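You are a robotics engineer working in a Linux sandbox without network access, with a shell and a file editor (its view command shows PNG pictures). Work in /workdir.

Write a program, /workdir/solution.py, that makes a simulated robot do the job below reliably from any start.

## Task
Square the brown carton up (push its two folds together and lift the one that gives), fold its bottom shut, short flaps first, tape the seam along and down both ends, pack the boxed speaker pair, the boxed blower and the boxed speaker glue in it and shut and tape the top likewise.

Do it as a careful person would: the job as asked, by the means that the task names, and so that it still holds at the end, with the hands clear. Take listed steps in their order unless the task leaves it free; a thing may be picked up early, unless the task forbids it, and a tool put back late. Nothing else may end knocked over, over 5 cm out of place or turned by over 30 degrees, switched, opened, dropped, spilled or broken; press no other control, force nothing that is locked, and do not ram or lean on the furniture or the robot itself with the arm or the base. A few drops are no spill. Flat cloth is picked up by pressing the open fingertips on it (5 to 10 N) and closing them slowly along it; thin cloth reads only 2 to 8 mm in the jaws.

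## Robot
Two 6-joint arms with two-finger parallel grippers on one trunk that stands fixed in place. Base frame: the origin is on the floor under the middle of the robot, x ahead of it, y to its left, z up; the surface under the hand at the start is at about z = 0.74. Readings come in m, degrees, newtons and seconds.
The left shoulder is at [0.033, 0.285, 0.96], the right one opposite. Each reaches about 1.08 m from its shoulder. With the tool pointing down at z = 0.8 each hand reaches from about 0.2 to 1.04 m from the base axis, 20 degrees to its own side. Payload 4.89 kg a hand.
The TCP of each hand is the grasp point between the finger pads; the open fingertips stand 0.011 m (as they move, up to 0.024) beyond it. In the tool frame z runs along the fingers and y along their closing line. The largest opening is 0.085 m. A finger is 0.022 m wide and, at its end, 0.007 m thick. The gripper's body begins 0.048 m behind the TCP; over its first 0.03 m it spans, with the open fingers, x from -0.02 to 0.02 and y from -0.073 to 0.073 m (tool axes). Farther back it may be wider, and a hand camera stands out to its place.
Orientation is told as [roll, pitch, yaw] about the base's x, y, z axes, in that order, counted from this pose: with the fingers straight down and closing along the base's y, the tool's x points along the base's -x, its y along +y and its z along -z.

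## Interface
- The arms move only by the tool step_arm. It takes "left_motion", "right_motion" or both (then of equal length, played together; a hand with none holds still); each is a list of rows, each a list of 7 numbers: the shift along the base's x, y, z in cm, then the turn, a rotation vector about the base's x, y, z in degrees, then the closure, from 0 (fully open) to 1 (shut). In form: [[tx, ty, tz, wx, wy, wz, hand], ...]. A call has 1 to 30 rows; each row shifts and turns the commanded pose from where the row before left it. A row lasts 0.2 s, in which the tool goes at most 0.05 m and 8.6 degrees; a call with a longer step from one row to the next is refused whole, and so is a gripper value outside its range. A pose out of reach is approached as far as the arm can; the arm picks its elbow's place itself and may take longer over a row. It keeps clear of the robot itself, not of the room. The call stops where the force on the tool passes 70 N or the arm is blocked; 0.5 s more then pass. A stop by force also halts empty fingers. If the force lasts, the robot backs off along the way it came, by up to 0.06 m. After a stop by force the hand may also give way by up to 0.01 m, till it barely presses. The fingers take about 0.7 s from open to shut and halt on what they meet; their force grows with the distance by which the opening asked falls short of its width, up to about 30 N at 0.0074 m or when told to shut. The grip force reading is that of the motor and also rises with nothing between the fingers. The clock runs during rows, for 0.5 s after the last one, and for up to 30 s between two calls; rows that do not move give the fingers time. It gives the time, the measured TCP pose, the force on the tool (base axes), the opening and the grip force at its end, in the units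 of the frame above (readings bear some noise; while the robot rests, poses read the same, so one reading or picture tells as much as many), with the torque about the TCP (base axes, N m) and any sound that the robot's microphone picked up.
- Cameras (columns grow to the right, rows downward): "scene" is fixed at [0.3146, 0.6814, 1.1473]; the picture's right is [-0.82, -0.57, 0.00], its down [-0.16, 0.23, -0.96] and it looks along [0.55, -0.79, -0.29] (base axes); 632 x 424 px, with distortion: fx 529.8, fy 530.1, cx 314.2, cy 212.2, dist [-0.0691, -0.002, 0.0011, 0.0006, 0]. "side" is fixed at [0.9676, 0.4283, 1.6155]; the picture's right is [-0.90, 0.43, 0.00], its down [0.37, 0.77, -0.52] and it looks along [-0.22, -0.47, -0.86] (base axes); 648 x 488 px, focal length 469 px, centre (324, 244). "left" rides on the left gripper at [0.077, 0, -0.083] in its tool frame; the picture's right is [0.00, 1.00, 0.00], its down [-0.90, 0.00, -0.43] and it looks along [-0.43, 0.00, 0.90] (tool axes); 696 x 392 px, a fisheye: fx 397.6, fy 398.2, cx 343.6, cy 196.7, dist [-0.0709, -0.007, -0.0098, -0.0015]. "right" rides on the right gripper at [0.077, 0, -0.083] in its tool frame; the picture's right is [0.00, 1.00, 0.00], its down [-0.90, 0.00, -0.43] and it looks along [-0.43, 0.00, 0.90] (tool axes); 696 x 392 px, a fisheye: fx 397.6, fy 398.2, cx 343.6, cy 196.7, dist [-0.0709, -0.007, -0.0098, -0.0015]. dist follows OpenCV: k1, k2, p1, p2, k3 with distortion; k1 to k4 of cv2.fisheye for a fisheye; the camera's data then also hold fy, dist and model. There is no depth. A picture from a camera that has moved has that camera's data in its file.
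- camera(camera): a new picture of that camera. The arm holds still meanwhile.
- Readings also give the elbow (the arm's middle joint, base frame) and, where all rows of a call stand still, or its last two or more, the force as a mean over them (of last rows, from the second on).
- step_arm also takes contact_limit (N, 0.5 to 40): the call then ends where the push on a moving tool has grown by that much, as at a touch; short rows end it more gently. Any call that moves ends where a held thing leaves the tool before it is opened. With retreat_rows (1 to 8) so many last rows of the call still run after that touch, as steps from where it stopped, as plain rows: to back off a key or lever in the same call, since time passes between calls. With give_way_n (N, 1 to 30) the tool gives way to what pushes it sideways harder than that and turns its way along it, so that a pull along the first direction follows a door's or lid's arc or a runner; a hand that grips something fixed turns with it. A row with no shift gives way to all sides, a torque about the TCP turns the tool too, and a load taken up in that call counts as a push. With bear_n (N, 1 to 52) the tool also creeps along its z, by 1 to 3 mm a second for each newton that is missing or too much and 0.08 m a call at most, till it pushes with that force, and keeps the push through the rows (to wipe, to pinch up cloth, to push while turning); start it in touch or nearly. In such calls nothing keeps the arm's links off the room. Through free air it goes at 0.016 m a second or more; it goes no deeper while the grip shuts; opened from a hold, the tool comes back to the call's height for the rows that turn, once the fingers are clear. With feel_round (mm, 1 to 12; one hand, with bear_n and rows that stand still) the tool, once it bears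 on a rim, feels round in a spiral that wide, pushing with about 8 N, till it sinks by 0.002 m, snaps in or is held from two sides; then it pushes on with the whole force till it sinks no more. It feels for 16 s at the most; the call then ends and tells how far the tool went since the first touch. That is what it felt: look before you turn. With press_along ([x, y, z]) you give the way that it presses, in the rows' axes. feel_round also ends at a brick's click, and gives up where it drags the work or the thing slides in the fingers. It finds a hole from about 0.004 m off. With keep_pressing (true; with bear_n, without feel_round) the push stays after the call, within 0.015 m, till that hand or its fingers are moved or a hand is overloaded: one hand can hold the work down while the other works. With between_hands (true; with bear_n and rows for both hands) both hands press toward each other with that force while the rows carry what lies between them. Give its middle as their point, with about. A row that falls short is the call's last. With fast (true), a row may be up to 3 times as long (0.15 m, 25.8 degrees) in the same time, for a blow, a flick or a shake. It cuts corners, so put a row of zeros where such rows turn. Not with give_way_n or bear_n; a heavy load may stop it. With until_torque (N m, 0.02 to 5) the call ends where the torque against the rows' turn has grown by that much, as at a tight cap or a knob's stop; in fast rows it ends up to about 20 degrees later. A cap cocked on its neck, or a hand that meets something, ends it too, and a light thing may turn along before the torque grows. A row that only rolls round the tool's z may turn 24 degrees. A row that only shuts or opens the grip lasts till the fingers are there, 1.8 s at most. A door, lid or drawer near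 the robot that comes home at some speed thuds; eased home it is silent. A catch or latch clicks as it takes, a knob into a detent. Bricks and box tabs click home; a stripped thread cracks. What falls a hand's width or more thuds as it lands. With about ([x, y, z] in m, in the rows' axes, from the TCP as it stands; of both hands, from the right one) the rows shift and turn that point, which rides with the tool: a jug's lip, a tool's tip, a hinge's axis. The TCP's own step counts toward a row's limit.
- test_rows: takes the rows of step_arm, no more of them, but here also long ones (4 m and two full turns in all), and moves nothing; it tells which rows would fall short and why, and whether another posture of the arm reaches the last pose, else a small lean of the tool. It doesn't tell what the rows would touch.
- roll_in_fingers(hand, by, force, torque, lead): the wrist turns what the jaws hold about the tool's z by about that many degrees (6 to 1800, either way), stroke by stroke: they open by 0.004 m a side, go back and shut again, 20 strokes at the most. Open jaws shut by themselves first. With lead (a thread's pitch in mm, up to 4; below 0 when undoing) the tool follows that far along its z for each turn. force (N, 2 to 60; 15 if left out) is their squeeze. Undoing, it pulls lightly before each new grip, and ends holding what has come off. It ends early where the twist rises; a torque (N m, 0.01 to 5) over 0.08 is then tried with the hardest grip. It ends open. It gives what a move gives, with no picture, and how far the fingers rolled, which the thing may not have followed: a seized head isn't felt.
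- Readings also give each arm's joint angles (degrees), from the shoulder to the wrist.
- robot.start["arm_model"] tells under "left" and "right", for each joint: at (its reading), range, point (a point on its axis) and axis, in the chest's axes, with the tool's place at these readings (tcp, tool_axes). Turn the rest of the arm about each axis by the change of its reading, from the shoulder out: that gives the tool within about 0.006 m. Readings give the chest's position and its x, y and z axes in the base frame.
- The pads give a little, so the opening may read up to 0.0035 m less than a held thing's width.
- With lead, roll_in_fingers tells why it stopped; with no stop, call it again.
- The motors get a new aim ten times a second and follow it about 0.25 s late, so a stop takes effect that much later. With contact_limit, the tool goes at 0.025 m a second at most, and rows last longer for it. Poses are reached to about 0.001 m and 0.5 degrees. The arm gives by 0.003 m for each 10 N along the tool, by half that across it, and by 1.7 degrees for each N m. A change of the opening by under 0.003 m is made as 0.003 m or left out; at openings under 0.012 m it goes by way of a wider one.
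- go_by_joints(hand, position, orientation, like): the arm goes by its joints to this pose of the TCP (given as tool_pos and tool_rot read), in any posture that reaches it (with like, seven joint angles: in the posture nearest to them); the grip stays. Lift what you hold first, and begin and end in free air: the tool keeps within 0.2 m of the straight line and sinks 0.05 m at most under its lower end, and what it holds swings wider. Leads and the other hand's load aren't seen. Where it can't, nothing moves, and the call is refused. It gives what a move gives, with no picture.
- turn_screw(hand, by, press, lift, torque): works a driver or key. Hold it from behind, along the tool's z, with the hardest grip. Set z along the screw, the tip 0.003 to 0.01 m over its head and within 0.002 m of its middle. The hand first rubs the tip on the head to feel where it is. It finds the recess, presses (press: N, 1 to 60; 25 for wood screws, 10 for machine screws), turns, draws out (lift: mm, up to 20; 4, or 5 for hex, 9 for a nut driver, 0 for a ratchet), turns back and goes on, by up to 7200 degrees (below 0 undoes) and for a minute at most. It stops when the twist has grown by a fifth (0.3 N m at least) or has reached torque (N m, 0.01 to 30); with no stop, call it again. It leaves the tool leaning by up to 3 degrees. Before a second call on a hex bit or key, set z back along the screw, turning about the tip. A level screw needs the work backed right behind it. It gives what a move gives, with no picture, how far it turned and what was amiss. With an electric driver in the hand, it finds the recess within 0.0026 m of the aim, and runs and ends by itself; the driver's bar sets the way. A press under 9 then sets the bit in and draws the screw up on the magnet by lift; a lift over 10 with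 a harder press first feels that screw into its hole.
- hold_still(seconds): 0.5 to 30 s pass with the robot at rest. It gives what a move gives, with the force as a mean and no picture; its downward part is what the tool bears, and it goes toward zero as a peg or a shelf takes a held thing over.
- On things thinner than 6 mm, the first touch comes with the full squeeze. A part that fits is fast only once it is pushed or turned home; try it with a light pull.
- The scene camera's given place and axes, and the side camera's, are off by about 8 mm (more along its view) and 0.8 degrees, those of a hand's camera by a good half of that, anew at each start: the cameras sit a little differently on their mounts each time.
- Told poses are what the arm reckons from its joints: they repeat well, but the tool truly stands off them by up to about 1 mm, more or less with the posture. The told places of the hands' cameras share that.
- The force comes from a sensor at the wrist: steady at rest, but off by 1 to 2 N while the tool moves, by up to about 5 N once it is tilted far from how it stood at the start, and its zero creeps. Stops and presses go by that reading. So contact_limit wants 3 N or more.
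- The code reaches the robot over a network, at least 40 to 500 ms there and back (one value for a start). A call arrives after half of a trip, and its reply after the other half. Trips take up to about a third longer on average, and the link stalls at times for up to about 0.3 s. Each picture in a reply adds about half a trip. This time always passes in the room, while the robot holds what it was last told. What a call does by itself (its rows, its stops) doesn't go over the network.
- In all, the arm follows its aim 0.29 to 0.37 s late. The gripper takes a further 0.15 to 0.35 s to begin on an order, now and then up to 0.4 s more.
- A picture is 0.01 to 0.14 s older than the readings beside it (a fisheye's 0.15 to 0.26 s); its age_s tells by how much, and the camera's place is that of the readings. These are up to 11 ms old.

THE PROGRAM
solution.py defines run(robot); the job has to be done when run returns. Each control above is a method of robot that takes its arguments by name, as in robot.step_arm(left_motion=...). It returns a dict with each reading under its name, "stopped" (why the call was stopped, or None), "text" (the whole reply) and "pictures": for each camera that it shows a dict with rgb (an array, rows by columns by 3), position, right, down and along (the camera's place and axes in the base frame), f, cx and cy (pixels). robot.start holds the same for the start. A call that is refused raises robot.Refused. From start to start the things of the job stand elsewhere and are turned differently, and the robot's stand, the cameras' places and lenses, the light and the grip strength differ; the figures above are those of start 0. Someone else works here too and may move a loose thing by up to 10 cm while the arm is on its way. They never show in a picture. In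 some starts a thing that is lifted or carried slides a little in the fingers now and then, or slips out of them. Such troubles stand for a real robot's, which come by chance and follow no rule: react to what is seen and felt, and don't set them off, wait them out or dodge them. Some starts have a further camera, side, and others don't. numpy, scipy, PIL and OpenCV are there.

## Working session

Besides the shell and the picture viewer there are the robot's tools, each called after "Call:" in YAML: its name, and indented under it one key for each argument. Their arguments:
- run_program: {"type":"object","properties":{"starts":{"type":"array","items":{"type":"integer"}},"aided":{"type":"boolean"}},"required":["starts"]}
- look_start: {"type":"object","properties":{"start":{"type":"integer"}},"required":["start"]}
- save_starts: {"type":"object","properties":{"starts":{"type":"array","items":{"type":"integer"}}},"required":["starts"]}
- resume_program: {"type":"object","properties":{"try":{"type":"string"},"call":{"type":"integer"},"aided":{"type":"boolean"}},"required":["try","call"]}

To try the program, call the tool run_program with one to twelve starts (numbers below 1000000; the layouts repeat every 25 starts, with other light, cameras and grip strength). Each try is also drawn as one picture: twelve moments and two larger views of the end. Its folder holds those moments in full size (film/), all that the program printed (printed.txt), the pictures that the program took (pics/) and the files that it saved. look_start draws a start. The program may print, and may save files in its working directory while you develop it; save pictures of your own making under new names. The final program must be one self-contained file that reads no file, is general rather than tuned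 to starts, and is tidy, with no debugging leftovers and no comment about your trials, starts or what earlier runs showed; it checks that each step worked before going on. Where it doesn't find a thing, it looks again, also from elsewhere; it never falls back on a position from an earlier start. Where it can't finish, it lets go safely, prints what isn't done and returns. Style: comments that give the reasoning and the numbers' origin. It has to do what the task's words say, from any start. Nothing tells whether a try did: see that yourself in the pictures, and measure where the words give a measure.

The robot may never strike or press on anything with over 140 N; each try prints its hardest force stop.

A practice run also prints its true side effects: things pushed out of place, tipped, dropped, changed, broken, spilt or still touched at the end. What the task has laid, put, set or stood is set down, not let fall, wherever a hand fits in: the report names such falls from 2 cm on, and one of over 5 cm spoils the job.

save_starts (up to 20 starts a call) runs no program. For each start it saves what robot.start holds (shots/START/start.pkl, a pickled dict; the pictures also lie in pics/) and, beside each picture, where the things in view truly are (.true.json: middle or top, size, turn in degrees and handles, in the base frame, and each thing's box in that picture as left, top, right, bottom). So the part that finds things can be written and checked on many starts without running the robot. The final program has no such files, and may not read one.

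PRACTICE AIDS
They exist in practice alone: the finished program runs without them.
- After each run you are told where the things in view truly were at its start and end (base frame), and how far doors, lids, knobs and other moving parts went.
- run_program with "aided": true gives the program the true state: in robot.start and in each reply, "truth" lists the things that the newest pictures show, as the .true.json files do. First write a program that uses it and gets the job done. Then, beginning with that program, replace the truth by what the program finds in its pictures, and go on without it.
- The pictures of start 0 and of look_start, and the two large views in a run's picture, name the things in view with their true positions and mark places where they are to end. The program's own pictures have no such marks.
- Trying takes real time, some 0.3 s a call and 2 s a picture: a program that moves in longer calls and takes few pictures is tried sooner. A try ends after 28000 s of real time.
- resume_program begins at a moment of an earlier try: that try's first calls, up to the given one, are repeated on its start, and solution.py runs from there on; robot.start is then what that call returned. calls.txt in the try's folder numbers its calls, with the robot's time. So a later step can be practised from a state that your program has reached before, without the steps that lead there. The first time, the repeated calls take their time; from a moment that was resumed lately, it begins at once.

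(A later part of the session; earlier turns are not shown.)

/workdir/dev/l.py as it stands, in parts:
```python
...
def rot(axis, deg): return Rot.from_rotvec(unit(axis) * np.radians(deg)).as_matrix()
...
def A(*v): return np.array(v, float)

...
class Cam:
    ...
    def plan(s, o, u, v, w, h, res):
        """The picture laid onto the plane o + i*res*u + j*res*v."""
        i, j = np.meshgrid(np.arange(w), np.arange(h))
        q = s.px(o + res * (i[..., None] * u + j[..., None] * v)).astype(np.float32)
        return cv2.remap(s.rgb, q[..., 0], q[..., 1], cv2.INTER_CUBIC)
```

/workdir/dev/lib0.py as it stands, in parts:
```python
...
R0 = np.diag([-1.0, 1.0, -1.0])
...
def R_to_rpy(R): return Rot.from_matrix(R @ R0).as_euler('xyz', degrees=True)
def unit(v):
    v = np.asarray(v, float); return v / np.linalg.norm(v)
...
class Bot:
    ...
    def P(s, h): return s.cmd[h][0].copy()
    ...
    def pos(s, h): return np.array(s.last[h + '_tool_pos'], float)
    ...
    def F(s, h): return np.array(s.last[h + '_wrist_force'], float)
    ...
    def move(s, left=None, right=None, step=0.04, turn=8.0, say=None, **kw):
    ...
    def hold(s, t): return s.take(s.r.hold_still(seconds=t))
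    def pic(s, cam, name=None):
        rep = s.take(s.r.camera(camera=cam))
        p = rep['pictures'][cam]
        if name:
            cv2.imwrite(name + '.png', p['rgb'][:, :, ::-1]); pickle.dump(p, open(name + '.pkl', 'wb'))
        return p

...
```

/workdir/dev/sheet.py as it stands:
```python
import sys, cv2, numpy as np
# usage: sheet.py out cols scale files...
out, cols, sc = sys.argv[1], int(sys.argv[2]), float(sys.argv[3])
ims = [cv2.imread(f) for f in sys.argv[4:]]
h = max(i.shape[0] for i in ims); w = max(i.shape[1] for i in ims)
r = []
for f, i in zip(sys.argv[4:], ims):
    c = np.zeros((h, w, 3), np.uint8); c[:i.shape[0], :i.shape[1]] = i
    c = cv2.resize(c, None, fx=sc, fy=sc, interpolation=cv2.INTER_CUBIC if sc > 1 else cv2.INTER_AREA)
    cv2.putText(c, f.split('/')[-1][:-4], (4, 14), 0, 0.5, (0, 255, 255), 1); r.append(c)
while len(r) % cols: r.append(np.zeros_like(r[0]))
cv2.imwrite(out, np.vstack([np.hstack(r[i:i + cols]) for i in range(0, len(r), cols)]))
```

Call:
run_program:
  starts: [24]
  aided: true

```text
start 24: the program ran to its end; ended at 54 s after 30 calls; force stops 0; side effects: none; picture: runs/011_start24/film.png
truly, at the start (base frame, m): brown carton middle [0.704, -0.16, 0.742], turned -90.0 degrees; boxed speaker pair middle [0.946, -0.048, 0.755], turned -102.0 degrees; brown carton inside top [0.659, -0.16, 0.818], turned -90.0 degrees; boxed blower middle [0.713, 0.082, 0.755], turned -160.0 degrees; boxed speaker glue middle [0.812, 0.091, 0.758], turned -96.0 degrees; brown carton right bottom flap middle [0.619, -0.345, 0.744], turned to -0.0 degrees (shut 90.0, open 0.0); brown carton back bottom flap middle [0.615, -0.31, 0.751], turned to 0.0 degrees (shut 90.0, open 0.0); brown carton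 back wall middle [0.704, -0.31, 0.751], turned to 178.0 degrees (shut 90.0, open 0.0); brown carton back top flap middle [0.793, -0.31, 0.751], turned to 0.0 degrees (shut 90.0, open 0.0); red tape gun middle [0.818, -0.589, 0.769], turned 13.0 degrees; brown carton front bottom flap middle [0.615, -0.16, 0.742], turned to 0.0 degrees (shut 90.0, open 0.0); brown carton left bottom flap middle [0.619, -0.125, 0.748], turned to 0.0 degrees (shut 90.0, open 0.0); brown carton left wall middle [0.704, -0.125, 0.748], turned to 2.0 degrees (shut 90.0, open 0.0); brown carton front top flap middle [0.793, -0.16, 0.742], turned to 0.0 degrees (shut 90.0, open 0.0); brown carton left top flap middle [0.789, -0.125, 0.748], turned to 0.0 degrees (shut 90.0, open 0.0)
truly, at the end (base frame, m): brown carton middle [0.704, -0.165, 0.742], turned -90.0 degrees; boxed speaker pair middle [0.946, -0.048, 0.755], turned -102.0 degrees; brown carton inside top [0.66, -0.166, 0.818], turned -90.0 degrees; boxed blower middle [0.713, 0.082, 0.755], turned -160.0 degrees; boxed speaker glue middle [0.812, 0.091, 0.758], turned -96.0 degrees; brown carton left wall middle [0.704, -0.102, 0.802], turned to 49.6 degrees (shut 90.0, open 0.0); brown carton left top flap middle [0.789, -0.102, 0.802], turned to 0.0 degrees (shut 90.0, open 0.0); brown carton left bottom flap middle [0.619, -0.103, 0.802], turned to 0.0 degrees (shut 90.0, open 0.0); brown carton right wall middle [0.705, -0.325, 0.8], turned to 49.6 degrees (shut 90.0, open 0.0); brown carton right bottom flap middle [0.62, -0.326, 0.799], turned to -0.0 degrees (shut 90.0, open 0.0); brown carton right top flap middle [0.79, -0.325, 0.799], turned to -0.0 degrees (shut 90.0, open 0.0); brown carton back wall middle [0.704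, -0.262, 0.86], turned to 130.4 degrees (shut 90.0, open 0.0); brown carton front top flap middle [0.793, -0.165, 0.742], turned to 0.0 degrees (shut 90.0, open 0.0); brown carton front bottom flap middle [0.615, -0.166, 0.742], turned to 0.0 degrees (shut 90.0, open 0.0); brown carton back bottom flap middle [0.616, -0.263, 0.86], turned to 0.0 degrees (shut 90.0, open 0.0); brown carton back top flap middle [0.793, -0.262, 0.86], turned to 0.0 degrees (shut 90.0, open 0.0)
truly, parts that move: brown carton right bottom flap turns from 90 (shut) to 0 (open) degrees: -0 at the start, -0 to -0 on the way, -0 at the end; brown carton back bottom flap turns from 90 (shut) to 0 (open) degrees: 0 at the start, 0 to 0 on the way, 0 at the end; brown carton back wall turns from 90 (shut) to 0 (open) degrees: 178 at the start, 74.3 to 178 on the way, 130.4 at the end; brown carton back top flap turns from 90 (shut) to 0 (open) degrees: 0 at the start, 0 to 0 on the way, 0 at the end; brown carton front bottom flap turns from 90 (shut) to 0 (open) degrees: 0 at the start, 0 to 0 on the way, 0 at the end; brown carton left bottom flap turns from 90 (shut) to 0 (open) degrees: 0 at the start, 0 to 0 on the way, 0 at the end; brown carton left wall turns from 90 (shut) to 0 (open) degrees: 2 at the start, 2 to 105.7 on the way, 49.6 at the end; brown carton front top flap turns from 90 (shut) to 0 (open) degrees: 0 at the start, 0 to 0 on the way, 0 at the end
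 0.7655] R=[-0.4306  0.7658]
push   a=2.1 c=[-0.16, 0.742] FL=[27.9  2.1] FR=[-28.    0.2] L=[-0.0392  0.7657] R=[-0.4302  0.7659]
push   a=2.2 c=[-0.16, 0.742] FL=[33.6  3.6] FR=[-34.    0.5] L=[-0.0397  0.7658] R=[-0.4302  0.7661]
push   a=2.3 c=[-0.16, 0.742] FL=[36.9  3.2] FR=[-38.    0.7] L=[-0.0397  0.7658] R=[-0.4301  0.7664]
lift   a=4.3 c=[-0.16, 0.742] FL=[36.9  2.9] FR=[-37.1   0.5] L=[-0.0397  0.7658] R=[-0.43    0.7716]
lift   a=6.5 c=[-0.16, 0.742] FL=[36.5  3.1] FR=[-35.3   1.5] L=[-0.0398  0.7658] R=[-0.4297  0.7775]
lift   a=8.5 c=[-0.16, 0.742] FL=[36.1  3.4] FR=[-34.    2.5] L=[-0.0401  0.7658] R=[-0.4293  0.7828]
lift   a=10.6 c=[-0.161, 0.742] FL=[35.9  2.6] FR=[-33.2   3.3] L=[-0.0402  0.7657] R=[-0.4286  0.7881]
relax  a=14.4 c=[-0.16, 0.744] FL=[6.4 0.8] FR=[-7.3 -0.3] L=[-0.0382  0.7656] R=[-0.4259  0.8059]
arc60  a=61.7 c=[-0.163, 0.742] FL=[3.  0.1] FR=[-4.   0.9] L=[-0.0391  0.7644] R=[-0.3581  0.8913]
lean   a=65.5 c=[-0.165, 0.748] FL=[ 2.4 -0.3] FR=[-2.9  0. ] L=[-0.0309  0.768 ] R=[-0.3577  0.8908]
arc80  a=85.1 c=[-0.165, 0.749] FL=[ 2.1 -0.4] FR=[-2.5  0.5] L=[-0.031   0.7678] R=[-0.3094  0.9095]
hold   a=85.1 c=[-0.165, 0.749] FL=[ 1.5 -0.1] FR=[-2.4  0.4] L=[-0.031   0.7678] R=[-0.3096  0.9094]
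back10 a=75.2 c=[-0.165, 0.748] FL=[1.5 0. ] FR=[-1.5  0.5] L=[-0.031   0.7679] R=[-0.3349  0.9017]
back20 a=65.5 c=[-0.165, 0.748] FL=[1.4 0.1] FR=[-0.5  0. ] L=[-0.0311  0.7679] R=[-0.358   0.8906]
arc92  a=97.4 c=[-0.166, 0.75] FL=[ 1.8 -0.3] FR=[-2.2  0.5] L=[-0.0309  0.7678] R=[-0.2778  0.9121]
hold   a=97.4 c=[-0.166, 0.75] FL=[ 1.1 -0.3] FR=[-1.9  0.2] L=[-0.031   0.7678] R=[-0.2779  0.9121]
back10 a=87.6 c=[-0.166, 0.749] FL=[1.2 0. ] FR=[-1.1  0.5] L=[-0.0311  0.7679] R=[-0.3035  0.9101]
back20 a=77.8 c=[-0.165, 0.748] FL=[1.2 0.1] FR=[-0.5  0.1] L=[-0.0311  0.7679] R=[-0.3289  0.9035]
arc100 a=105.7 c=[-0.165, 0.751] FL=[3.  0.2] FR=[-3.7  0.5] L=[-0.0306  0.7681] R=[-0.2577  0.9098]
hold   a=105.7 c=[-0.165, 0.751] FL=[ 2.9 -0.1] FR=[-3.6  0.5] L=[-0.0306  0.768 ] R=[-0.2577  0.9097]
back10 a=95.5 c=[-0.166, 0.75] FL=[0.9 0.1] FR=[-1.4  0.3] L=[-0.0311  0.7679] R=[-0.2833  0.9123]
back20 a=85.5 c=[-0.166, 0.749] FL=[ 0.8 -0.1] FR=[-0.7 -0.3] L=[-0.0311  0.7679] R=[-0.3087  0.9094]
back   a=50.3 c=[-0.166, 0.746] FL=[0.2 1. ] FR=[-0.2  0.4] L=[-0.0311  0.768 ] R=[-0.3973  0.856 ]
released   t=54.2 c=[0.704, -0.165, 0.742] yaw=-90.0 tilt=0 | wall  49.6 | bot l,r,f,b:   0.0  -0.0   0.0   0.0 | top:   0.0  -0.0   0.0   0.0
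```

```bash
cd /workdir/dev; python3 - <<'EOF'
from l import *
d='../runs/004_start24'
c0=A(0.818,-0.589,0.769); Rg=rot(Z,13); u,v=Rg[:,0],Rg[:,1]
ims=[]
def grid(im,u0,v0,res,step=0.01):
    h,w=im.shape[:2]
    for k in range(-20,21):
        x=int(round((k*step-u0)/res)); y=int(round((v0-k*step)/res))
        if 0<=x<w: cv2.line(im,(x,0),(x,8 if k%2 else h),(0,200,0),1); cv2.putText(im,str(k),(x+2,18),0,0.4,(255,0,0),1)
        if 0<=y<h: cv2.line(im,(0,y),(8 if k%2 else w,y),(0,200,0),1); cv2.putText(im,str(k),(10,y-2),0,0.4,(255,0,0),1)
    return im
def pv(n,z,u0,v0,w,h,res):
    c=Cam(pickle.load(open(f'{d}/{n}.pkl','rb')))
    im=c.plan(c0+u0*u+v0*v+(z-0.769)*Z,u,-v,w,h,res)
    return grid((255*(im/255.)**0.6).astype(np.uint8)[:,:,::-1].copy(),u0,v0,res)
top=pv('v0',0.794,-0.17,0.08,1200,520,0.0003)
a=pv('v1',0.796,0.09,0.01,600,600,0.00015)
b=pv('v1',0.742,0.09,0.01,600,600,0.00015)
h=cv2.imread(d+'/held2.png'); 
v2=cv2.imread(d+'/v2.png')[150:290,300:420]; v2=(255*(cv2.resize(v2,None,fx=5,fy=5,interpolation=cv2.INTER_CUBIC)/255.)**0.6).astype(np.uint8)
R=np.zeros((1120,696,3),np.uint8); R[:392]=h; R[400:1100,:600]=v2
cv2.imwrite('../tmp/a.png',np.hstack([np.vstack([top,np.hstack([a,b])]),R]))
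EOF
```

```text
(no output)
```

View /workdir/tmp/a.png

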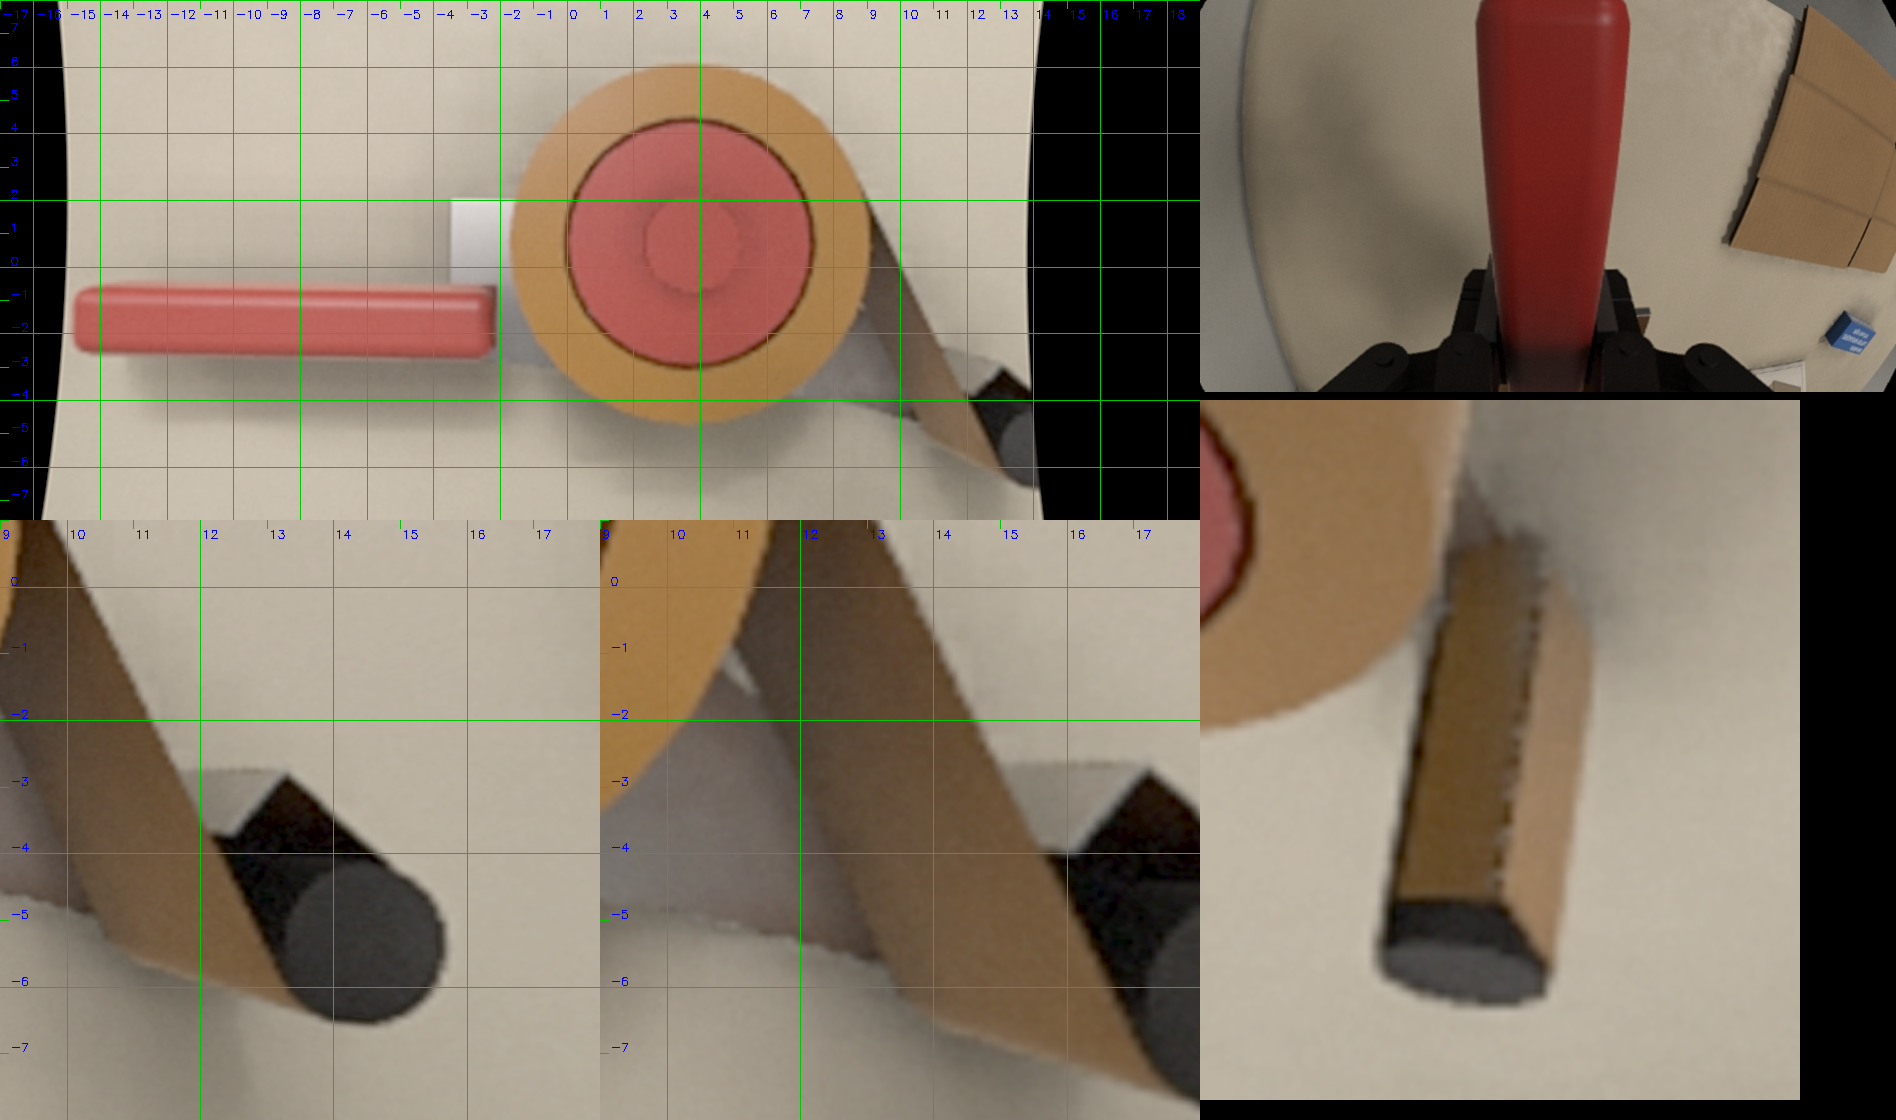

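```bash
cd /workdir/dev; cat > e5.py <<'EOF'
ROLLER = A(0.1415, -0.0505, 0.0)
def pick_gun(b, alpha=20, ug=-0.052, dz=-0.001):
    g = b.truth['red tape gun']; c = A(*g['centre']); Rg = rot(Z, g['yaw'])
    Rl = rot(Y, -alpha) @ R0; pl = A(ug, -0.0175, dz)       # tool in the gun's frame
    p, R = c + Rg @ pl, Rg @ Rl
    b.move(right=[(A(*b.P('right')[:2], 0.95), None), (p - 0.12 * R[:, 2], R, 0.4), (p, R)])
    b.move(right=[(None, None, 1.0, 6)], say='grip')
    b.move(right=[(p + 0.03 * Z, R)], step=0.005)
    b.move(right=[(p + 0.2 * Z, R)], say='lift')
    print(b.truth['red tape gun'])
    return pl, Rl
def gun_pose(grip, roller, Rg):
    return roller + Rg @ (grip[0] - ROLLER), Rg @ grip[1]
def run(robot):
    b = Bot(robot)
    grip = pick_gun(b)
    b.pic('right', 'held')
    def G(lean): return rot(X, -lean) @ np.column_stack([-Z, -Y, -X])      # lean > 0: handle toward +y (ahead)
    def go(pt, lean, **kw):
        rep = b.move(right=[gun_pose(grip, A(*pt), G(lean))], **kw)
        g = b.truth['red tape gun']
        print(np.round(pt, 3), lean, 'F', b.F('right'), 'T', rep['right_wrist_torque'], 'w', rep['right_width'], g['centre'], g['tilt'], (rep['stopped'] or '')[:60], [l for l in rep['text'].split('\n') if 'sound' in l or 'hear' in l])
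    Rl = rot(X, -20) @ R0
    b.move(left=[(A(0.70, -0.07, 0.83), Rl, 1.0)])
    b.move(left=[(A(0.70, -0.07, 0.775), Rl, 1.0)])
    b.move(left=[(A(0.70, -0.07, 0.76), Rl, 1.0)], contact_limit=15, step=0.003, say='pin')
    b.move(left=[(b.P('left') - 0.003 * Z,)], say='pin')
    go((0.72, -0.39, 0.90), 0)
    go((0.72, -0.39, 0.775), 0)
    go((0.72, -0.39, 0.75), 0, contact_limit=5, step=0.002)
    z = (b.P('right') - G(0) @ (grip[0] - ROLLER))[2]; print('touch z', z)
    b.pic('side', 'a')
    for y in (-0.38, -0.37, -0.35, -0.32, -0.30): go((0.72, y, z - 0.001), 0, step=0.004)
    b.pic('side', 'b'); b.pic('left', 'bl')
    for zz in (0.01, 0.03): go((0.72, -0.30, z + zz), 0, step=0.004)
    b.pic('side', 'c')
    for l in (-15, -30): go((0.72, -0.30, z + 0.04), l, step=0.004, turn=3)
    for y in (-0.28, -0.26, -0.24): go((0.72, y, z + 0.04), -30, step=0.004)
    b.pic('side', 'd'); b.pic('left', 'dl')
EOF
cat lib0.py kin.py e5.py > ../solution.py
```

```text
(no output)
```

Call:
run_program:
  starts: [24]
  aided: true

```text
start 24: the program ran to its end; ended at 49 s after 30 calls; force stops 0; side effects: spares carton left is still touched; spares gun is still touched; picture: runs/012_start24/film.png
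truly, at the start (base frame, m): brown carton middle [0.704, -0.16, 0.742], turned -90.0 degrees; boxed speaker pair middle [0.946, -0.048, 0.755], turned -102.0 degrees; brown carton inside top [0.659, -0.16, 0.818], turned -90.0 degrees; boxed blower middle [0.713, 0.082, 0.755], turned -160.0 degrees; boxed speaker glue middle [0.812, 0.091, 0.758], turned -96.0 degrees; brown carton right bottom flap middle [0.619, -0.345, 0.744], turned to -0.0 degrees (shut 90.0, open 0.0); brown carton back bottom flap middle [0.615, -0.31, 0.751], turned to 0.0 degrees (shut 90.0, open 0.0); brown carton back wall middle [0.704, -0.31, 0.751], turned to 178.0 degrees (shut 90.0, open 0.0); brown carton back top flap middle [0.793, -0.31, 0.751], turned to 0.0 degrees (shut 90.0, open 0.0); red tape gun middle [0.818, -0.589, 0.769], turned 13.0 degrees; brown carton front bottom flap middle [0.615, -0.16, 0.742], turned to 0.0 degrees (shut 90.0, open 0.0); brown carton left bottom flap middle [0.619, -0.125, 0.748], turned to 0.0 degrees (shut 90.0, open 0.0); brown carton left wall middle [0.704, -0.125, 0.748], turned to 2.0 degrees (shut 90.0, open 0.0); brown carton front top flap middle [0.793, -0.16, 0.742], turned to 0.0 degrees (shut 90.0, open 0.0); brown carton left top flap middle [0.789, -0.125, 0.748], turned to 0.0 degrees (shut 90.0, open 0.0)
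truly, at the end (base frame, m): brown carton middle [0.704, -0.16, 0.742], turned -90.0 degrees; boxed speaker pair middle [0.946, -0.048, 0.755], turned -102.0 degrees; brown carton inside top [0.659, -0.16, 0.818], turned -90.0 degrees; boxed blower middle [0.713, 0.082, 0.755], turned -160.0 degrees; boxed speaker glue middle [0.812, 0.091, 0.758], turned -96.0 degrees; brown carton left wall middle [0.704, -0.125, 0.748], turned to 2.0 degrees (shut 90.0, open 0.0); red tape gun middle [0.732, -0.361, 0.897], turned 64.0 degrees; brown carton left bottom flap middle [0.619, -0.125, 0.748], turned to 0.0 degrees (shut 90.0, open 0.0); brown carton left top flap middle [0.789, -0.125, 0.748], turned to 0.0 degrees (shut 90.0, open 0.0); brown carton front bottom flap middle [0.615, -0.16, 0.742], turned to 0.1 degrees (shut 90.0, open 0.0); brown carton front top flap middle [0.793, -0.16, 0.742], turned to 0.1 degrees (shut 90.0, open 0.0); brown carton back wall middle [0.704, -0.31, 0.751], turned to 178.0 degrees (shut 90.0, open 0.0); brown carton back top flap middle [0.793, -0.31, 0.751], turned to 0.4 degrees (shut 90.0, open 0.0); brown carton back bottom flap middle [0.615, -0.31, 0.751], turned to 0.0 degrees (shut 90.0, open 0.0); carton leaflet middle [1.129, -0.333, 0.873], turned -83.0 degrees
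truly, parts that move: brown carton right bottom flap turns from 90 (shut) to 0 (open) degrees: -0 at the start, -0 to -0 on the way, -0 at the end; brown carton back bottom flap turns from 90 (shut) to 0 (open) degrees: 0 at the start, 0 to 0 on the way, 0 at the end; brown carton back wall turns from 90 (shut) to 0 (open) degrees: 178 at the start, 178 to 178 on the way, 178 at the end; brown carton back top flap turns from 90 (shut) to 0 (open) degrees: 0 at the start, 0 to 0.4 on the way, 0.4 at the end; brown carton front bottom flap turns from 90 (shut) to 0 (open) degrees: 0 at the start, 0 to 0.1 on the way, 0.1 at the end; brown carton left bottom flap turns from 90 (shut) to 0 (open) degrees: 0 at the start, 0 to 0 on the way, 0 at the end; brown carton left wall turns from 90 (shut) to 0 (open) degrees: 2 at the start, 2 to 2 on the way, 2 at the end; brown carton front top flap turns from 90 (shut) to 0 (open) degrees: 0 at the start, 0 to 0.1 on the way, 0.1 at the end
grip t=5.4 stopped:  right p=[0.7707, -0.6178, 0.7683] r=[0.0, -19.9, 13.1] F=[1.1, -1.3, -0.1] w=0.0221 g=27
lift t=9.2 stopped:  right p=[0.7704, -0.6172, 0.968] r=[-0.1, -19.7, 13.2] F=[-0.1, -0.4, -4.6] w=0.0221 g=27
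{'name': 'red tape gun', 'centre': [0.821, -0.587, 0.957], 'size': [0.307, 0.125, 0.058], 'yaw': 13.0, 'tilt': 16, 'foot_top_z': [0.885, 1.029], 'handles': [[0.738, -0.625, 0.984]]}
pin t=15.7 stopped: stopped in row 5 (left hand): the force on the tool changed by as much left p=[0.7001, -0.0699, 0.7714] r=[-19.8, -0.1, -0.1] F=[-0.6, -0.1, 3.8] w=0.0000 g=22
pin t=16.6 stopped:  left p=[0.7003, -0.0696, 0.7708] r=[-19.9, -0.3, -0.1] F=[0.7, -1.0, 8.3] w=0.0000 g=22
[ 0.72 -0.39  0.9 ] 0 F [-2.3 -0.3 -6.2] T [-0.01, -0.35, -0.03] w 0.0221 [0.731, -0.444, 1.026] 105  []
[ 0.72  -0.39   0.775] 0 F [-2.  -0.2 -5.2] T [-0.02, -0.18, -0.05] w 0.0221 [0.73, -0.445, 0.901] 104  []
[ 0.72 -0.39  0.75] 0 F [-1.8  0.  -3. ] T [0.1, -0.27, -0.08] w 0.0221 [0.731, -0.444, 0.896] 105 stopped in row 5 (right hand): the force on the tool changed []
touch z 0.7617
[ 0.72  -0.38   0.761] 0 F [-2.1 -0.3 -3.1] T [0.09, -0.38, -0.08] w 0.0221 [0.732, -0.439, 0.896] 105  []
[ 0.72  -0.37   0.761] 0 F [-1.9 -0.5 -3.1] T [0.07, -0.37, -0.07] w 0.0221 [0.731, -0.429, 0.896] 105  []
[ 0.72  -0.35   0.761] 0 F [-2.1 -0.1 -2.5] T [0.05, -0.32, -0.11] w 0.0221 [0.732, -0.409, 0.896] 105  []
[ 0.72  -0.32   0.761] 0 F [-1.7 -0.3 -2.4] T [0.08, -0.44, -0.11] w 0.0221 [0.732, -0.379, 0.896] 105  []
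[ 0.72  -0.3    0.761] 0 F [-1.9 -1.  -2. ] T [0.15, -0.43, -0.01] w 0.0221 [0.732, -0.359, 0.897] 105  []
[ 0.72  -0.3    0.772] 0 F [-2.2  0.2 -6. ] T [-0.03, -0.33, -0.13] w 0.0221 [0.732, -0.359, 0.907] 105  []
[ 0.72  -0.3    0.792] 0 F [-1.7 -0.1 -5.7] T [-0.01, -0.26, -0.09] w 0.0221 [0.732, -0.359, 0.927] 105  []
[ 0.72  -0.3    0.802] -15 F [-2.2  0.6 -5.6] T [-0.13, -0.29, -0.18] w 0.0221 [0.732, -0.394, 0.92] 102  []
[ 0.72  -0.3    0.802] -30 F [-1.5  0.5 -5.4] T [-0.2, -0.22, -0.18] w 0.0221 [0.732, -0.421, 0.897] 98  []
[ 0.72  -0.28   0.802] -30 F [-1.8  0.1 -6. ] T [-0.15, -0.33, -0.14] w 0.0221 [0.731, -0.401, 0.897] 98  []
[ 0.72  -0.26   0.802] -30 F [-1.2 -0.2 -5.4] T [-0.14, -0.21, -0.1] w 0.0221 [0.732, -0.381, 0.897] 98  []
[ 0.72  -0.24   0.802] -30 F [-1.5 -0.4 -5.6] T [-0.14, -0.24, -0.08] w 0.0221 [0.732, -0.361, 0.897] 98  []
```

```bash
cd /workdir/runs; cd $(ls -d * | tail -1); head -c 1500 printed.txt; python3 /workdir/dev/sheet.py /workdir/tmp/a.png 3 0.9 held.png a.png b.png c.png d.png dl.png
```

```text
grip t=5.4 stopped:  right p=[0.7707, -0.6178, 0.7683] r=[0.0, -19.9, 13.1] F=[1.1, -1.3, -0.1] w=0.0221 g=27
lift t=9.2 stopped:  right p=[0.7704, -0.6172, 0.968] r=[-0.1, -19.7, 13.2] F=[-0.1, -0.4, -4.6] w=0.0221 g=27
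{'name': 'red tape gun', 'centre': [0.821, -0.587, 0.957], 'size': [0.307, 0.125, 0.058], 'yaw': 13.0, 'tilt': 16, 'foot_top_z': [0.885, 1.029], 'handles': [[0.738, -0.625, 0.984]]}
pin t=15.7 stopped: stopped in row 5 (left hand): the force on the tool changed by as much left p=[0.7001, -0.0699, 0.7714] r=[-19.8, -0.1, -0.1] F=[-0.6, -0.1, 3.8] w=0.0000 g=22
pin t=16.6 stopped:  left p=[0.7003, -0.0696, 0.7708] r=[-19.9, -0.3, -0.1] F=[0.7, -1.0, 8.3] w=0.0000 g=22
[ 0.72 -0.39  0.9 ] 0 F [-2.3 -0.3 -6.2] T [-0.01, -0.35, -0.03] w 0.0221 [0.731, -0.444, 1.026] 105  []
[ 0.72  -0.39   0.775] 0 F [-2.  -0.2 -5.2] T [-0.02, -0.18, -0.05] w 0.0221 [0.73, -0.445, 0.901] 104  []
[ 0.72 -0.39  0.75] 0 F [-1.8  0.  -3. ] T [0.1, -0.27, -0.08] w 0.0221 [0.731, -0.444, 0.896] 105 stopped in row 5 (right hand): the force on the tool changed []
touch z 0.7617
[ 0.72  -0.38   0.761] 0 F [-2.1 -0.3 -3.1] T [0.09, -0.38, -0.08] w 0.0221 [0.732, -0.439, 0.896] 105  []
[ 0.72  -0.37   0.761] 0 F [-1.9 -0.5 -3.1] T [0.07, -0.37, -0.07] w 0.0221 [0.731, -0.429, 0.896] 105  []
[ 0.72  -0.35   0.761] 0 F [-2.1 -0.1 -2.5] T [0.05, -0.32, -0.11] w 0.0221 [0.732, -0.409, 0.896] 105  []
[ 0.72  -0.32   0.761] 0 F [-1.7 -0.3 -2.4] T [0.08, -0.44, -0.11] w 0.0221 [0.732, -0.379, 0.896
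```

View /workdir/tmp/a.png

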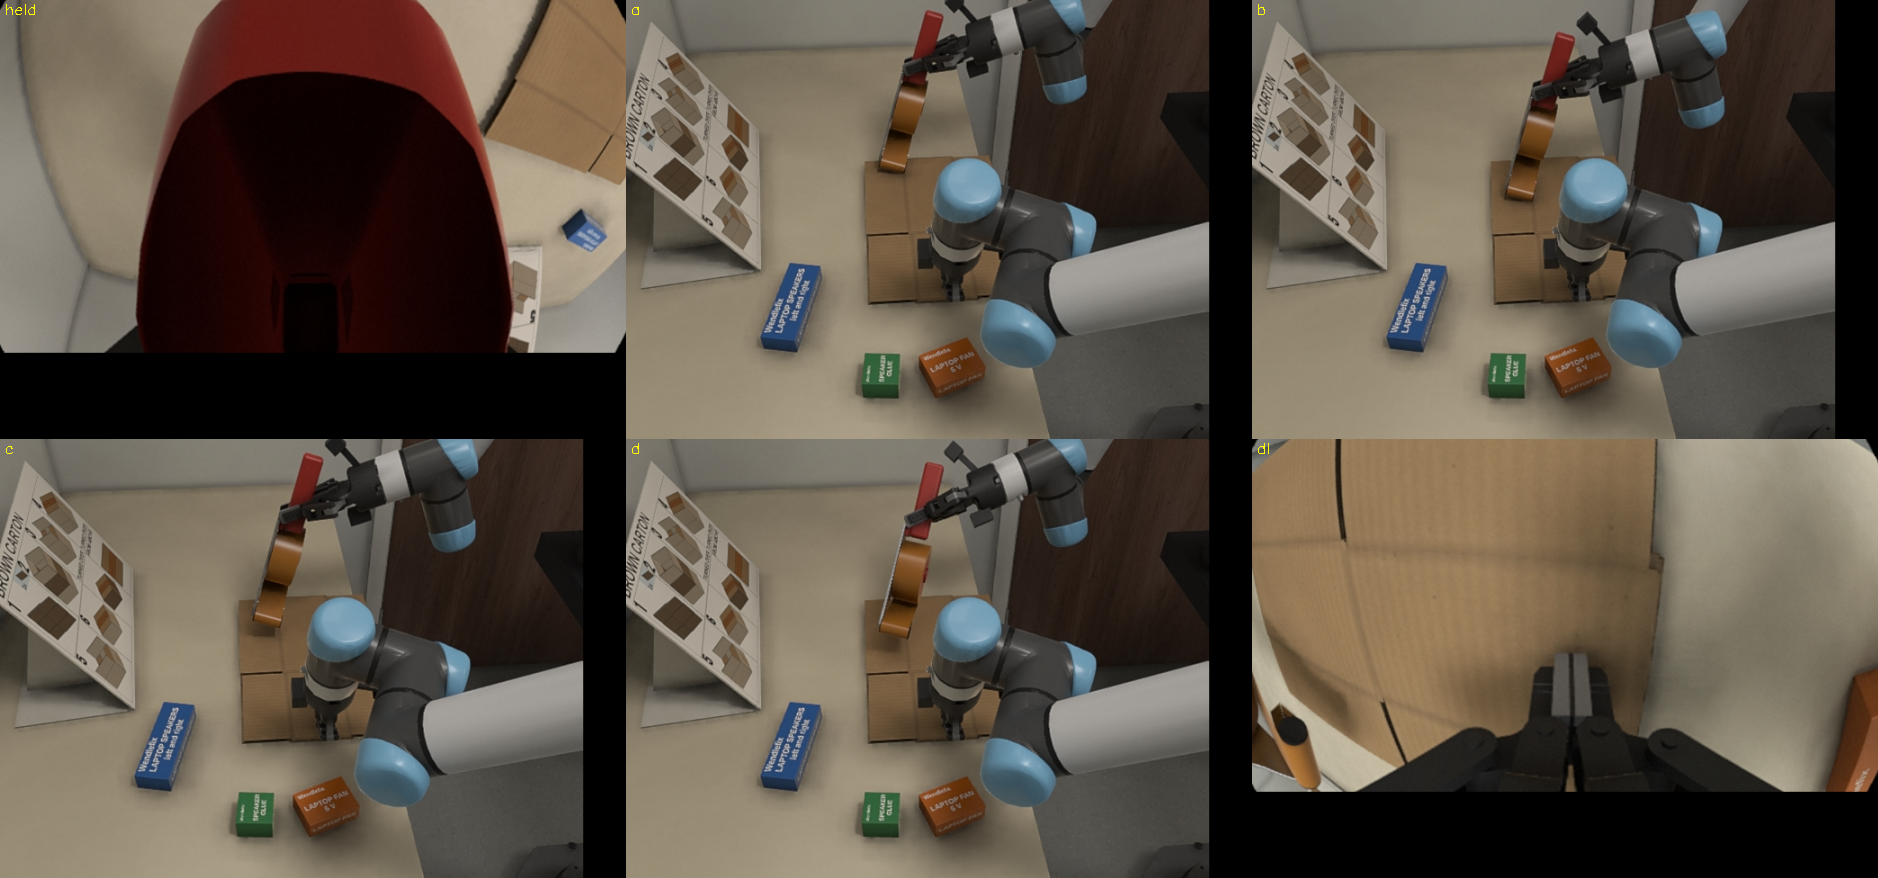

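```bash
cd /workdir/dev; cat > gun.py <<'EOF'

ROLLER = A(0.1415, -0.0505, 0.0)
def pick_gun(b, alpha=0, ug=-0.043, dz=0.0):
    g = b.truth['red tape gun']; c = A(*g['centre']); Rg = rot(Z, g['yaw'])
    Rl = rot(Y, -alpha) @ R0; pl = A(ug, -0.0175, dz)       # tool in the gun's frame
    p, R = c + Rg @ pl, Rg @ Rl
    b.move(right=[(A(*b.P('right')[:2], 0.95), None), (p - 0.10 * R[:, 2] - 0.01 * Rg[:, 0], R, 0.5), (p, R)])
    b.move(right=[(None, None, 1.0, 6)], say='grip')
    b.move(right=[(p + 0.03 * Z, R)], step=0.005)
    b.move(right=[(p + 0.2 * Z, R)], say='lift')
    print(b.truth['red tape gun'])
    return regrip(b, (pl, Rl))
def regrip(b, grip):
    """in-hand pose from the truth: slip about the closing axis and along the pads"""
    g = b.truth['red tape gun']; R = b.R('right'); p = b.pos('right')
    v = R[:, 1] * np.sign(grip[1][1, 1])
    d = A(*g['centre']) - A(*g['handles'][0]); u = unit(d - v * (d @ v))
    Rg = np.column_stack([u, v, np.cross(u, v)])
    pl = Rg.T @ (p - A(*g['centre'])); Rl = Rg.T @ R
    print('in hand', pl.round(4), R_to_rpy(Rl).round(1))
    pl[1] = -0.0175
    return pl, Rl
def gun_pose(grip, roller, Rg):
    return roller + Rg @ (grip[0] - ROLLER), Rg @ grip[1]
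def heard(rep): return [l for l in rep['text'].split('\n') if not l.startswith(('left', 'right', 'chest', 'clock'))]
EOF
cat > e5.py <<'EOF'
def run(robot):
    b = Bot(robot)
    grip = pick_gun(b)
    def G(lean): return rot(X, -lean) @ np.column_stack([-Z, -Y, -X])      # lean > 0: handle toward +y (ahead)
    def go(pt, lean, **kw):
        rep = b.move(right=[gun_pose(grip, A(*pt), G(lean))], **kw)
        rep2 = b.hold(0.5)
        g = b.truth['red tape gun']
        print(np.round(pt, 3), lean, 'F', b.F('right'), 'T', rep2['right_wrist_torque'], 'w', rep['right_width'], g['centre'], g['tilt'], (rep['stopped'] or '')[:20], heard(rep), heard(rep2))
    Rl = rot(X, -20) @ R0
    b.move(left=[(A(0.70, -0.07, 0.83), Rl, 1.0)])
    b.move(left=[(A(0.70, -0.07, 0.775), Rl, 1.0)])
    b.move(left=[(A(0.70, -0.07, 0.766), Rl, 1.0)], step=0.003, say='pin')
    go((0.72, -0.39, 0.90), 0)
    grip = regrip(b, grip)
    go((0.72, -0.39, 0.775), 0)
    for z in (0.765, 0.763, 0.761, 0.759): go((0.72, -0.39, z), 0, step=0.002)
    b.pic('side', 'a')
    for y in (-0.38, -0.37, -0.35, -0.32, -0.30): go((0.72, y, z), 0, step=0.004)
    b.pic('side', 'b'); b.pic('left', 'bl')
    for zz in (0.01, 0.03): go((0.72, -0.30, z + zz), 0, step=0.004)
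    b.pic('side', 'c')
    for l in (-15, -30): go((0.72, -0.30, z + 0.04), l, step=0.004, turn=3)
    for y in (-0.28, -0.26, -0.24): go((0.72, y, z + 0.04), -30, step=0.004)
    b.pic('side', 'd'); b.pic('left', 'dl')
EOF
cat lib0.py kin.py cam.py gun.py e5.py > ../solution.py
```

```text
(no output)
```

Call:
run_program:
  starts: [24]
  aided: true

```text
start 24: the program ran to its end; ended at 70 s after 49 calls; force stops 0; side effects: spares carton left is still touched; spares gun is still touched; picture: runs/013_start24/film.png
truly, at the start (base frame, m): brown carton middle [0.704, -0.16, 0.742], turned -90.0 degrees; boxed speaker pair middle [0.946, -0.048, 0.755], turned -102.0 degrees; brown carton inside top [0.659, -0.16, 0.818], turned -90.0 degrees; boxed blower middle [0.713, 0.082, 0.755], turned -160.0 degrees; boxed speaker glue middle [0.812, 0.091, 0.758], turned -96.0 degrees; brown carton right bottom flap middle [0.619, -0.345, 0.744], turned to -0.0 degrees (shut 90.0, open 0.0); brown carton back bottom flap middle [0.615, -0.31, 0.751], turned to 0.0 degrees (shut 90.0, open 0.0); brown carton back wall middle [0.704, -0.31, 0.751], turned to 178.0 degrees (shut 90.0, open 0.0); brown carton back top flap middle [0.793, -0.31, 0.751], turned to 0.0 degrees (shut 90.0, open 0.0); red tape gun middle [0.818, -0.589, 0.769], turned 13.0 degrees; brown carton front bottom flap middle [0.615, -0.16, 0.742], turned to 0.0 degrees (shut 90.0, open 0.0); brown carton left bottom flap middle [0.619, -0.125, 0.748], turned to 0.0 degrees (shut 90.0, open 0.0); brown carton left wall middle [0.704, -0.125, 0.748], turned to 2.0 degrees (shut 90.0, open 0.0); brown carton front top flap middle [0.793, -0.16, 0.742], turned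 to 0.0 degrees (shut 90.0, open 0.0); brown carton left top flap middle [0.789, -0.125, 0.748], turned to 0.0 degrees (shut 90.0, open 0.0)
truly, at the end (base frame, m): brown carton middle [0.704, -0.16, 0.742], turned -90.0 degrees; boxed speaker pair middle [0.946, -0.048, 0.755], turned -102.0 degrees; brown carton inside top [0.66, -0.16, 0.818], turned -90.0 degrees; boxed blower middle [0.713, 0.082, 0.755], turned -160.0 degrees; boxed speaker glue middle [0.812, 0.091, 0.758], turned -96.0 degrees; brown carton left wall middle [0.704, -0.125, 0.748], turned to 2.0 degrees (shut 90.0, open 0.0); red tape gun middle [0.72, -0.359, 0.888], turned 90.0 degrees; brown carton left bottom flap middle [0.619, -0.125, 0.748], turned to 0.0 degrees (shut 90.0, open 0.0); brown carton left top flap middle [0.789, -0.125, 0.748], turned to 0.0 degrees (shut 90.0, open 0.0); brown carton front bottom flap middle [0.616, -0.16, 0.742], turned to 0.0 degrees (shut 90.0, open 0.0); brown carton front top flap middle [0.793, -0.16, 0.742], turned to 0.1 degrees (shut 90.0, open 0.0); brown carton back wall middle [0.704, -0.31, 0.751], turned to 178.0 degrees (shut 90.0, open 0.0); brown carton back top flap middle [0.793, -0.31, 0.751], turned to 0.0 degrees (shut 90.0, open 0.0); brown carton back bottom flap middle [0.615, -0.31, 0.751], turned to 0.0 degrees (shut 90.0, open 0.0); carton leaflet middle [1.129, -0.333, 0.873], turned -83.0 degrees
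truly, parts that move: brown carton right bottom flap turns from 90 (shut) to 0 (open) degrees: -0 at the start, -0 to -0 on the way, -0 at the end; brown carton back bottom flap turns from 90 (shut) to 0 (open) degrees: 0 at the start, 0 to 0 on the way, 0 at the end; brown carton back wall turns from 90 (shut) to 0 (open) degrees: 178 at the start, 178 to 178 on the way, 178 at the end; brown carton back top flap turns from 90 (shut) to 0 (open) degrees: 0 at the start, 0 to 0 on the way, 0 at the end; brown carton front bottom flap turns from 90 (shut) to 0 (open) degrees: 0 at the start, 0 to 0 on the way, 0 at the end; brown carton left bottom flap turns from 90 (shut) to 0 (open) degrees: 0 at the start, 0 to 0 on the way, 0 at the end; brown carton left wall turns from 90 (shut) to 0 (open) degrees: 2 at the start, 2 to 2 on the way, 2 at the end; brown carton front top flap turns from 90 (shut) to 0 (open) degrees: 0 at the start, 0 to 0.1 on the way, 0.1 at the end
.1, 0.0, 12.9] F=[0.0, 0.3, 0.5] w=0.0221 g=27
lift t=9.1 stopped:  right p=[0.7793, -0.6165, 0.9682] r=[-0.1, 0.4, 12.9] F=[-0.3, -0.1, -4.3] w=0.0221 g=27
{'name': 'red tape gun', 'centre': [0.824, -0.588, 0.942], 'size': [0.307, 0.125, 0.058], 'yaw': 13.0, 'tilt': 35, 'foot_top_z': [0.83, 1.054], 'handles': [[0.753, -0.622, 0.996]]}
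in hand [-0.0559 -0.0178 -0.0073] [ -0.  -34.7   0. ]
pin t=14.0 stopped:  left p=[0.6996, -0.07, 0.7708] r=[-20.0, -0.3, -0.1] F=[-2.4, 1.6, 9.9] w=0.0000 g=21
[ 0.72 -0.39  0.9 ] 0 F [-2.1 -0.6 -5.6] T [-0.01, -0.39, 0.03] w 0.0221 [0.721, -0.446, 1.028] 89  [] []
in hand [-0.0562 -0.0173 -0.0068] [ -0.  -34.3   0. ]
[ 0.72  -0.39   0.775] 0 F [-1.5 -0.3 -5. ] T [0.0, -0.28, -0.01] w 0.0221 [0.72, -0.445, 0.904] 89  [] []
[ 0.72  -0.39   0.765] 0 F [-1.7 -1.1  4.9] T [0.3, -0.38, -0.05] w 0.0221 [0.721, -0.445, 0.898] 89  [] []
[ 0.72  -0.39   0.763] 0 F [-2.  -1.6  8.6] T [0.44, -0.41, -0.01] w 0.0221 [0.72, -0.445, 0.898] 89  [] []
[ 0.72  -0.39   0.761] 0 F [-1.3 -2.4 10.5] T [0.68, -0.48, 0.04] w 0.0221 [0.72, -0.444, 0.897] 89  [] []
[ 0.72  -0.39   0.759] 0 F [-1.9 -3.  14. ] T [0.72, -0.43, 0.05] w 0.0221 [0.72, -0.444, 0.896] 89  [] []
[ 0.72  -0.38   0.759] 0 F [-1.8 -2.7 13.2] T [0.76, -0.64, 0.02] w 0.0221 [0.72, -0.433, 0.896] 89  [] []
[ 0.72  -0.37   0.759] 0 F [-1.3 -2.1 13.1] T [0.72, -0.67, -0.08] w 0.0221 [0.72, -0.424, 0.896] 89  [] []
[ 0.72  -0.35   0.759] 0 F [-1.5 -3.  13.3] T [0.75, -0.7, 0.01] w 0.0221 [0.72, -0.404, 0.896] 89  [] []
[ 0.72  -0.32   0.759] 0 F [-1.6 -2.  13.2] T [0.76, -0.69, -0.06] w 0.0221 [0.721, -0.373, 0.896] 89  [] []
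[ 0.72  -0.3    0.759] 0 F [-2.1 -2.9 12.6] T [0.8, -0.69, 0.04] w 0.0221 [0.721, -0.353, 0.896] 89  [] []
[ 0.72  -0.3    0.769] 0 F [-2.1 -0.6 -3.8] T [0.17, -0.42, 0.04] w 0.0221 [0.72, -0.354, 0.898] 88  [] []
[ 0.72  -0.3    0.789] 0 F [-2.  -0.4 -5.9] T [-0.03, -0.42, -0.04] w 0.0221 [0.72, -0.354, 0.917] 88  [] []
[ 0.72  -0.3    0.799] -15 F [-0.5  0.1 -5. ] T [-0.14, -0.21, -0.09] w 0.0221 [0.72, -0.388, 0.912] 85  [] []
[ 0.72  -0.3    0.799] -30 F [-1.1 -0.5 -5.2] T [-0.15, -0.28, -0.05] w 0.0221 [0.72, -0.419, 0.888] 81  [] []
[ 0.72  -0.28   0.799] -30 F [-1.1 -0.9 -5.6] T [-0.1, -0.33, 0.0] w 0.0221 [0.721, -0.399, 0.888] 81  [] []
[ 0.72  -0.26   0.799] -30 F [-1.2 -0.8 -5.5] T [-0.12, -0.34, -0.01] w 0.0221 [0.72, -0.379, 0.888] 81  [] []
[ 0.72  -0.24   0.799] -30 F [-1.3 -1.  -5.4] T [-0.1, -0.33, 0.01] w 0.0221 [0.72, -0.359, 0.888] 81  [] []
```

```bash
cd /workdir/runs; cd $(ls -d * | tail -1); head -c 1500 printed.txt; python3 /workdir/dev/sheet.py /workdir/tmp/a.png 3 0.9 bl.png a.png b.png c.png d.png dl.png
```

```text
grip t=5.4 stopped:  right p=[0.7798, -0.6161, 0.7687] r=[-0.1, 0.0, 12.9] F=[0.0, 0.3, 0.5] w=0.0221 g=27
lift t=9.1 stopped:  right p=[0.7793, -0.6165, 0.9682] r=[-0.1, 0.4, 12.9] F=[-0.3, -0.1, -4.3] w=0.0221 g=27
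{'name': 'red tape gun', 'centre': [0.824, -0.588, 0.942], 'size': [0.307, 0.125, 0.058], 'yaw': 13.0, 'tilt': 35, 'foot_top_z': [0.83, 1.054], 'handles': [[0.753, -0.622, 0.996]]}
in hand [-0.0559 -0.0178 -0.0073] [ -0.  -34.7   0. ]
pin t=14.0 stopped:  left p=[0.6996, -0.07, 0.7708] r=[-20.0, -0.3, -0.1] F=[-2.4, 1.6, 9.9] w=0.0000 g=21
[ 0.72 -0.39  0.9 ] 0 F [-2.1 -0.6 -5.6] T [-0.01, -0.39, 0.03] w 0.0221 [0.721, -0.446, 1.028] 89  [] []
in hand [-0.0562 -0.0173 -0.0068] [ -0.  -34.3   0. ]
[ 0.72  -0.39   0.775] 0 F [-1.5 -0.3 -5. ] T [0.0, -0.28, -0.01] w 0.0221 [0.72, -0.445, 0.904] 89  [] []
[ 0.72  -0.39   0.765] 0 F [-1.7 -1.1  4.9] T [0.3, -0.38, -0.05] w 0.0221 [0.721, -0.445, 0.898] 89  [] []
[ 0.72  -0.39   0.763] 0 F [-2.  -1.6  8.6] T [0.44, -0.41, -0.01] w 0.0221 [0.72, -0.445, 0.898] 89  [] []
[ 0.72  -0.39   0.761] 0 F [-1.3 -2.4 10.5] T [0.68, -0.48, 0.04] w 0.0221 [0.72, -0.444, 0.897] 89  [] []
[ 0.72  -0.39   0.759] 0 F [-1.9 -3.  14. ] T [0.72, -0.43, 0.05] w 0.0221 [0.72, -0.444, 0.896] 89  [] []
[ 0.72  -0.38   0.759] 0 F [-1.8 -2.7 13.2] T [0.76, -0.64, 0.02] w 0.0221 [0.72, -0.433, 0.896] 89  [] []
[ 0.72  -0.37   0.759] 0 F [-1.3 -2.1 13.1] T [0.72, -0.67, -0.08] w 0.0221 [0.72, -0.424, 0.896] 89  [] []
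[ 0.72  -0.35   0.759] 0 F [-
```

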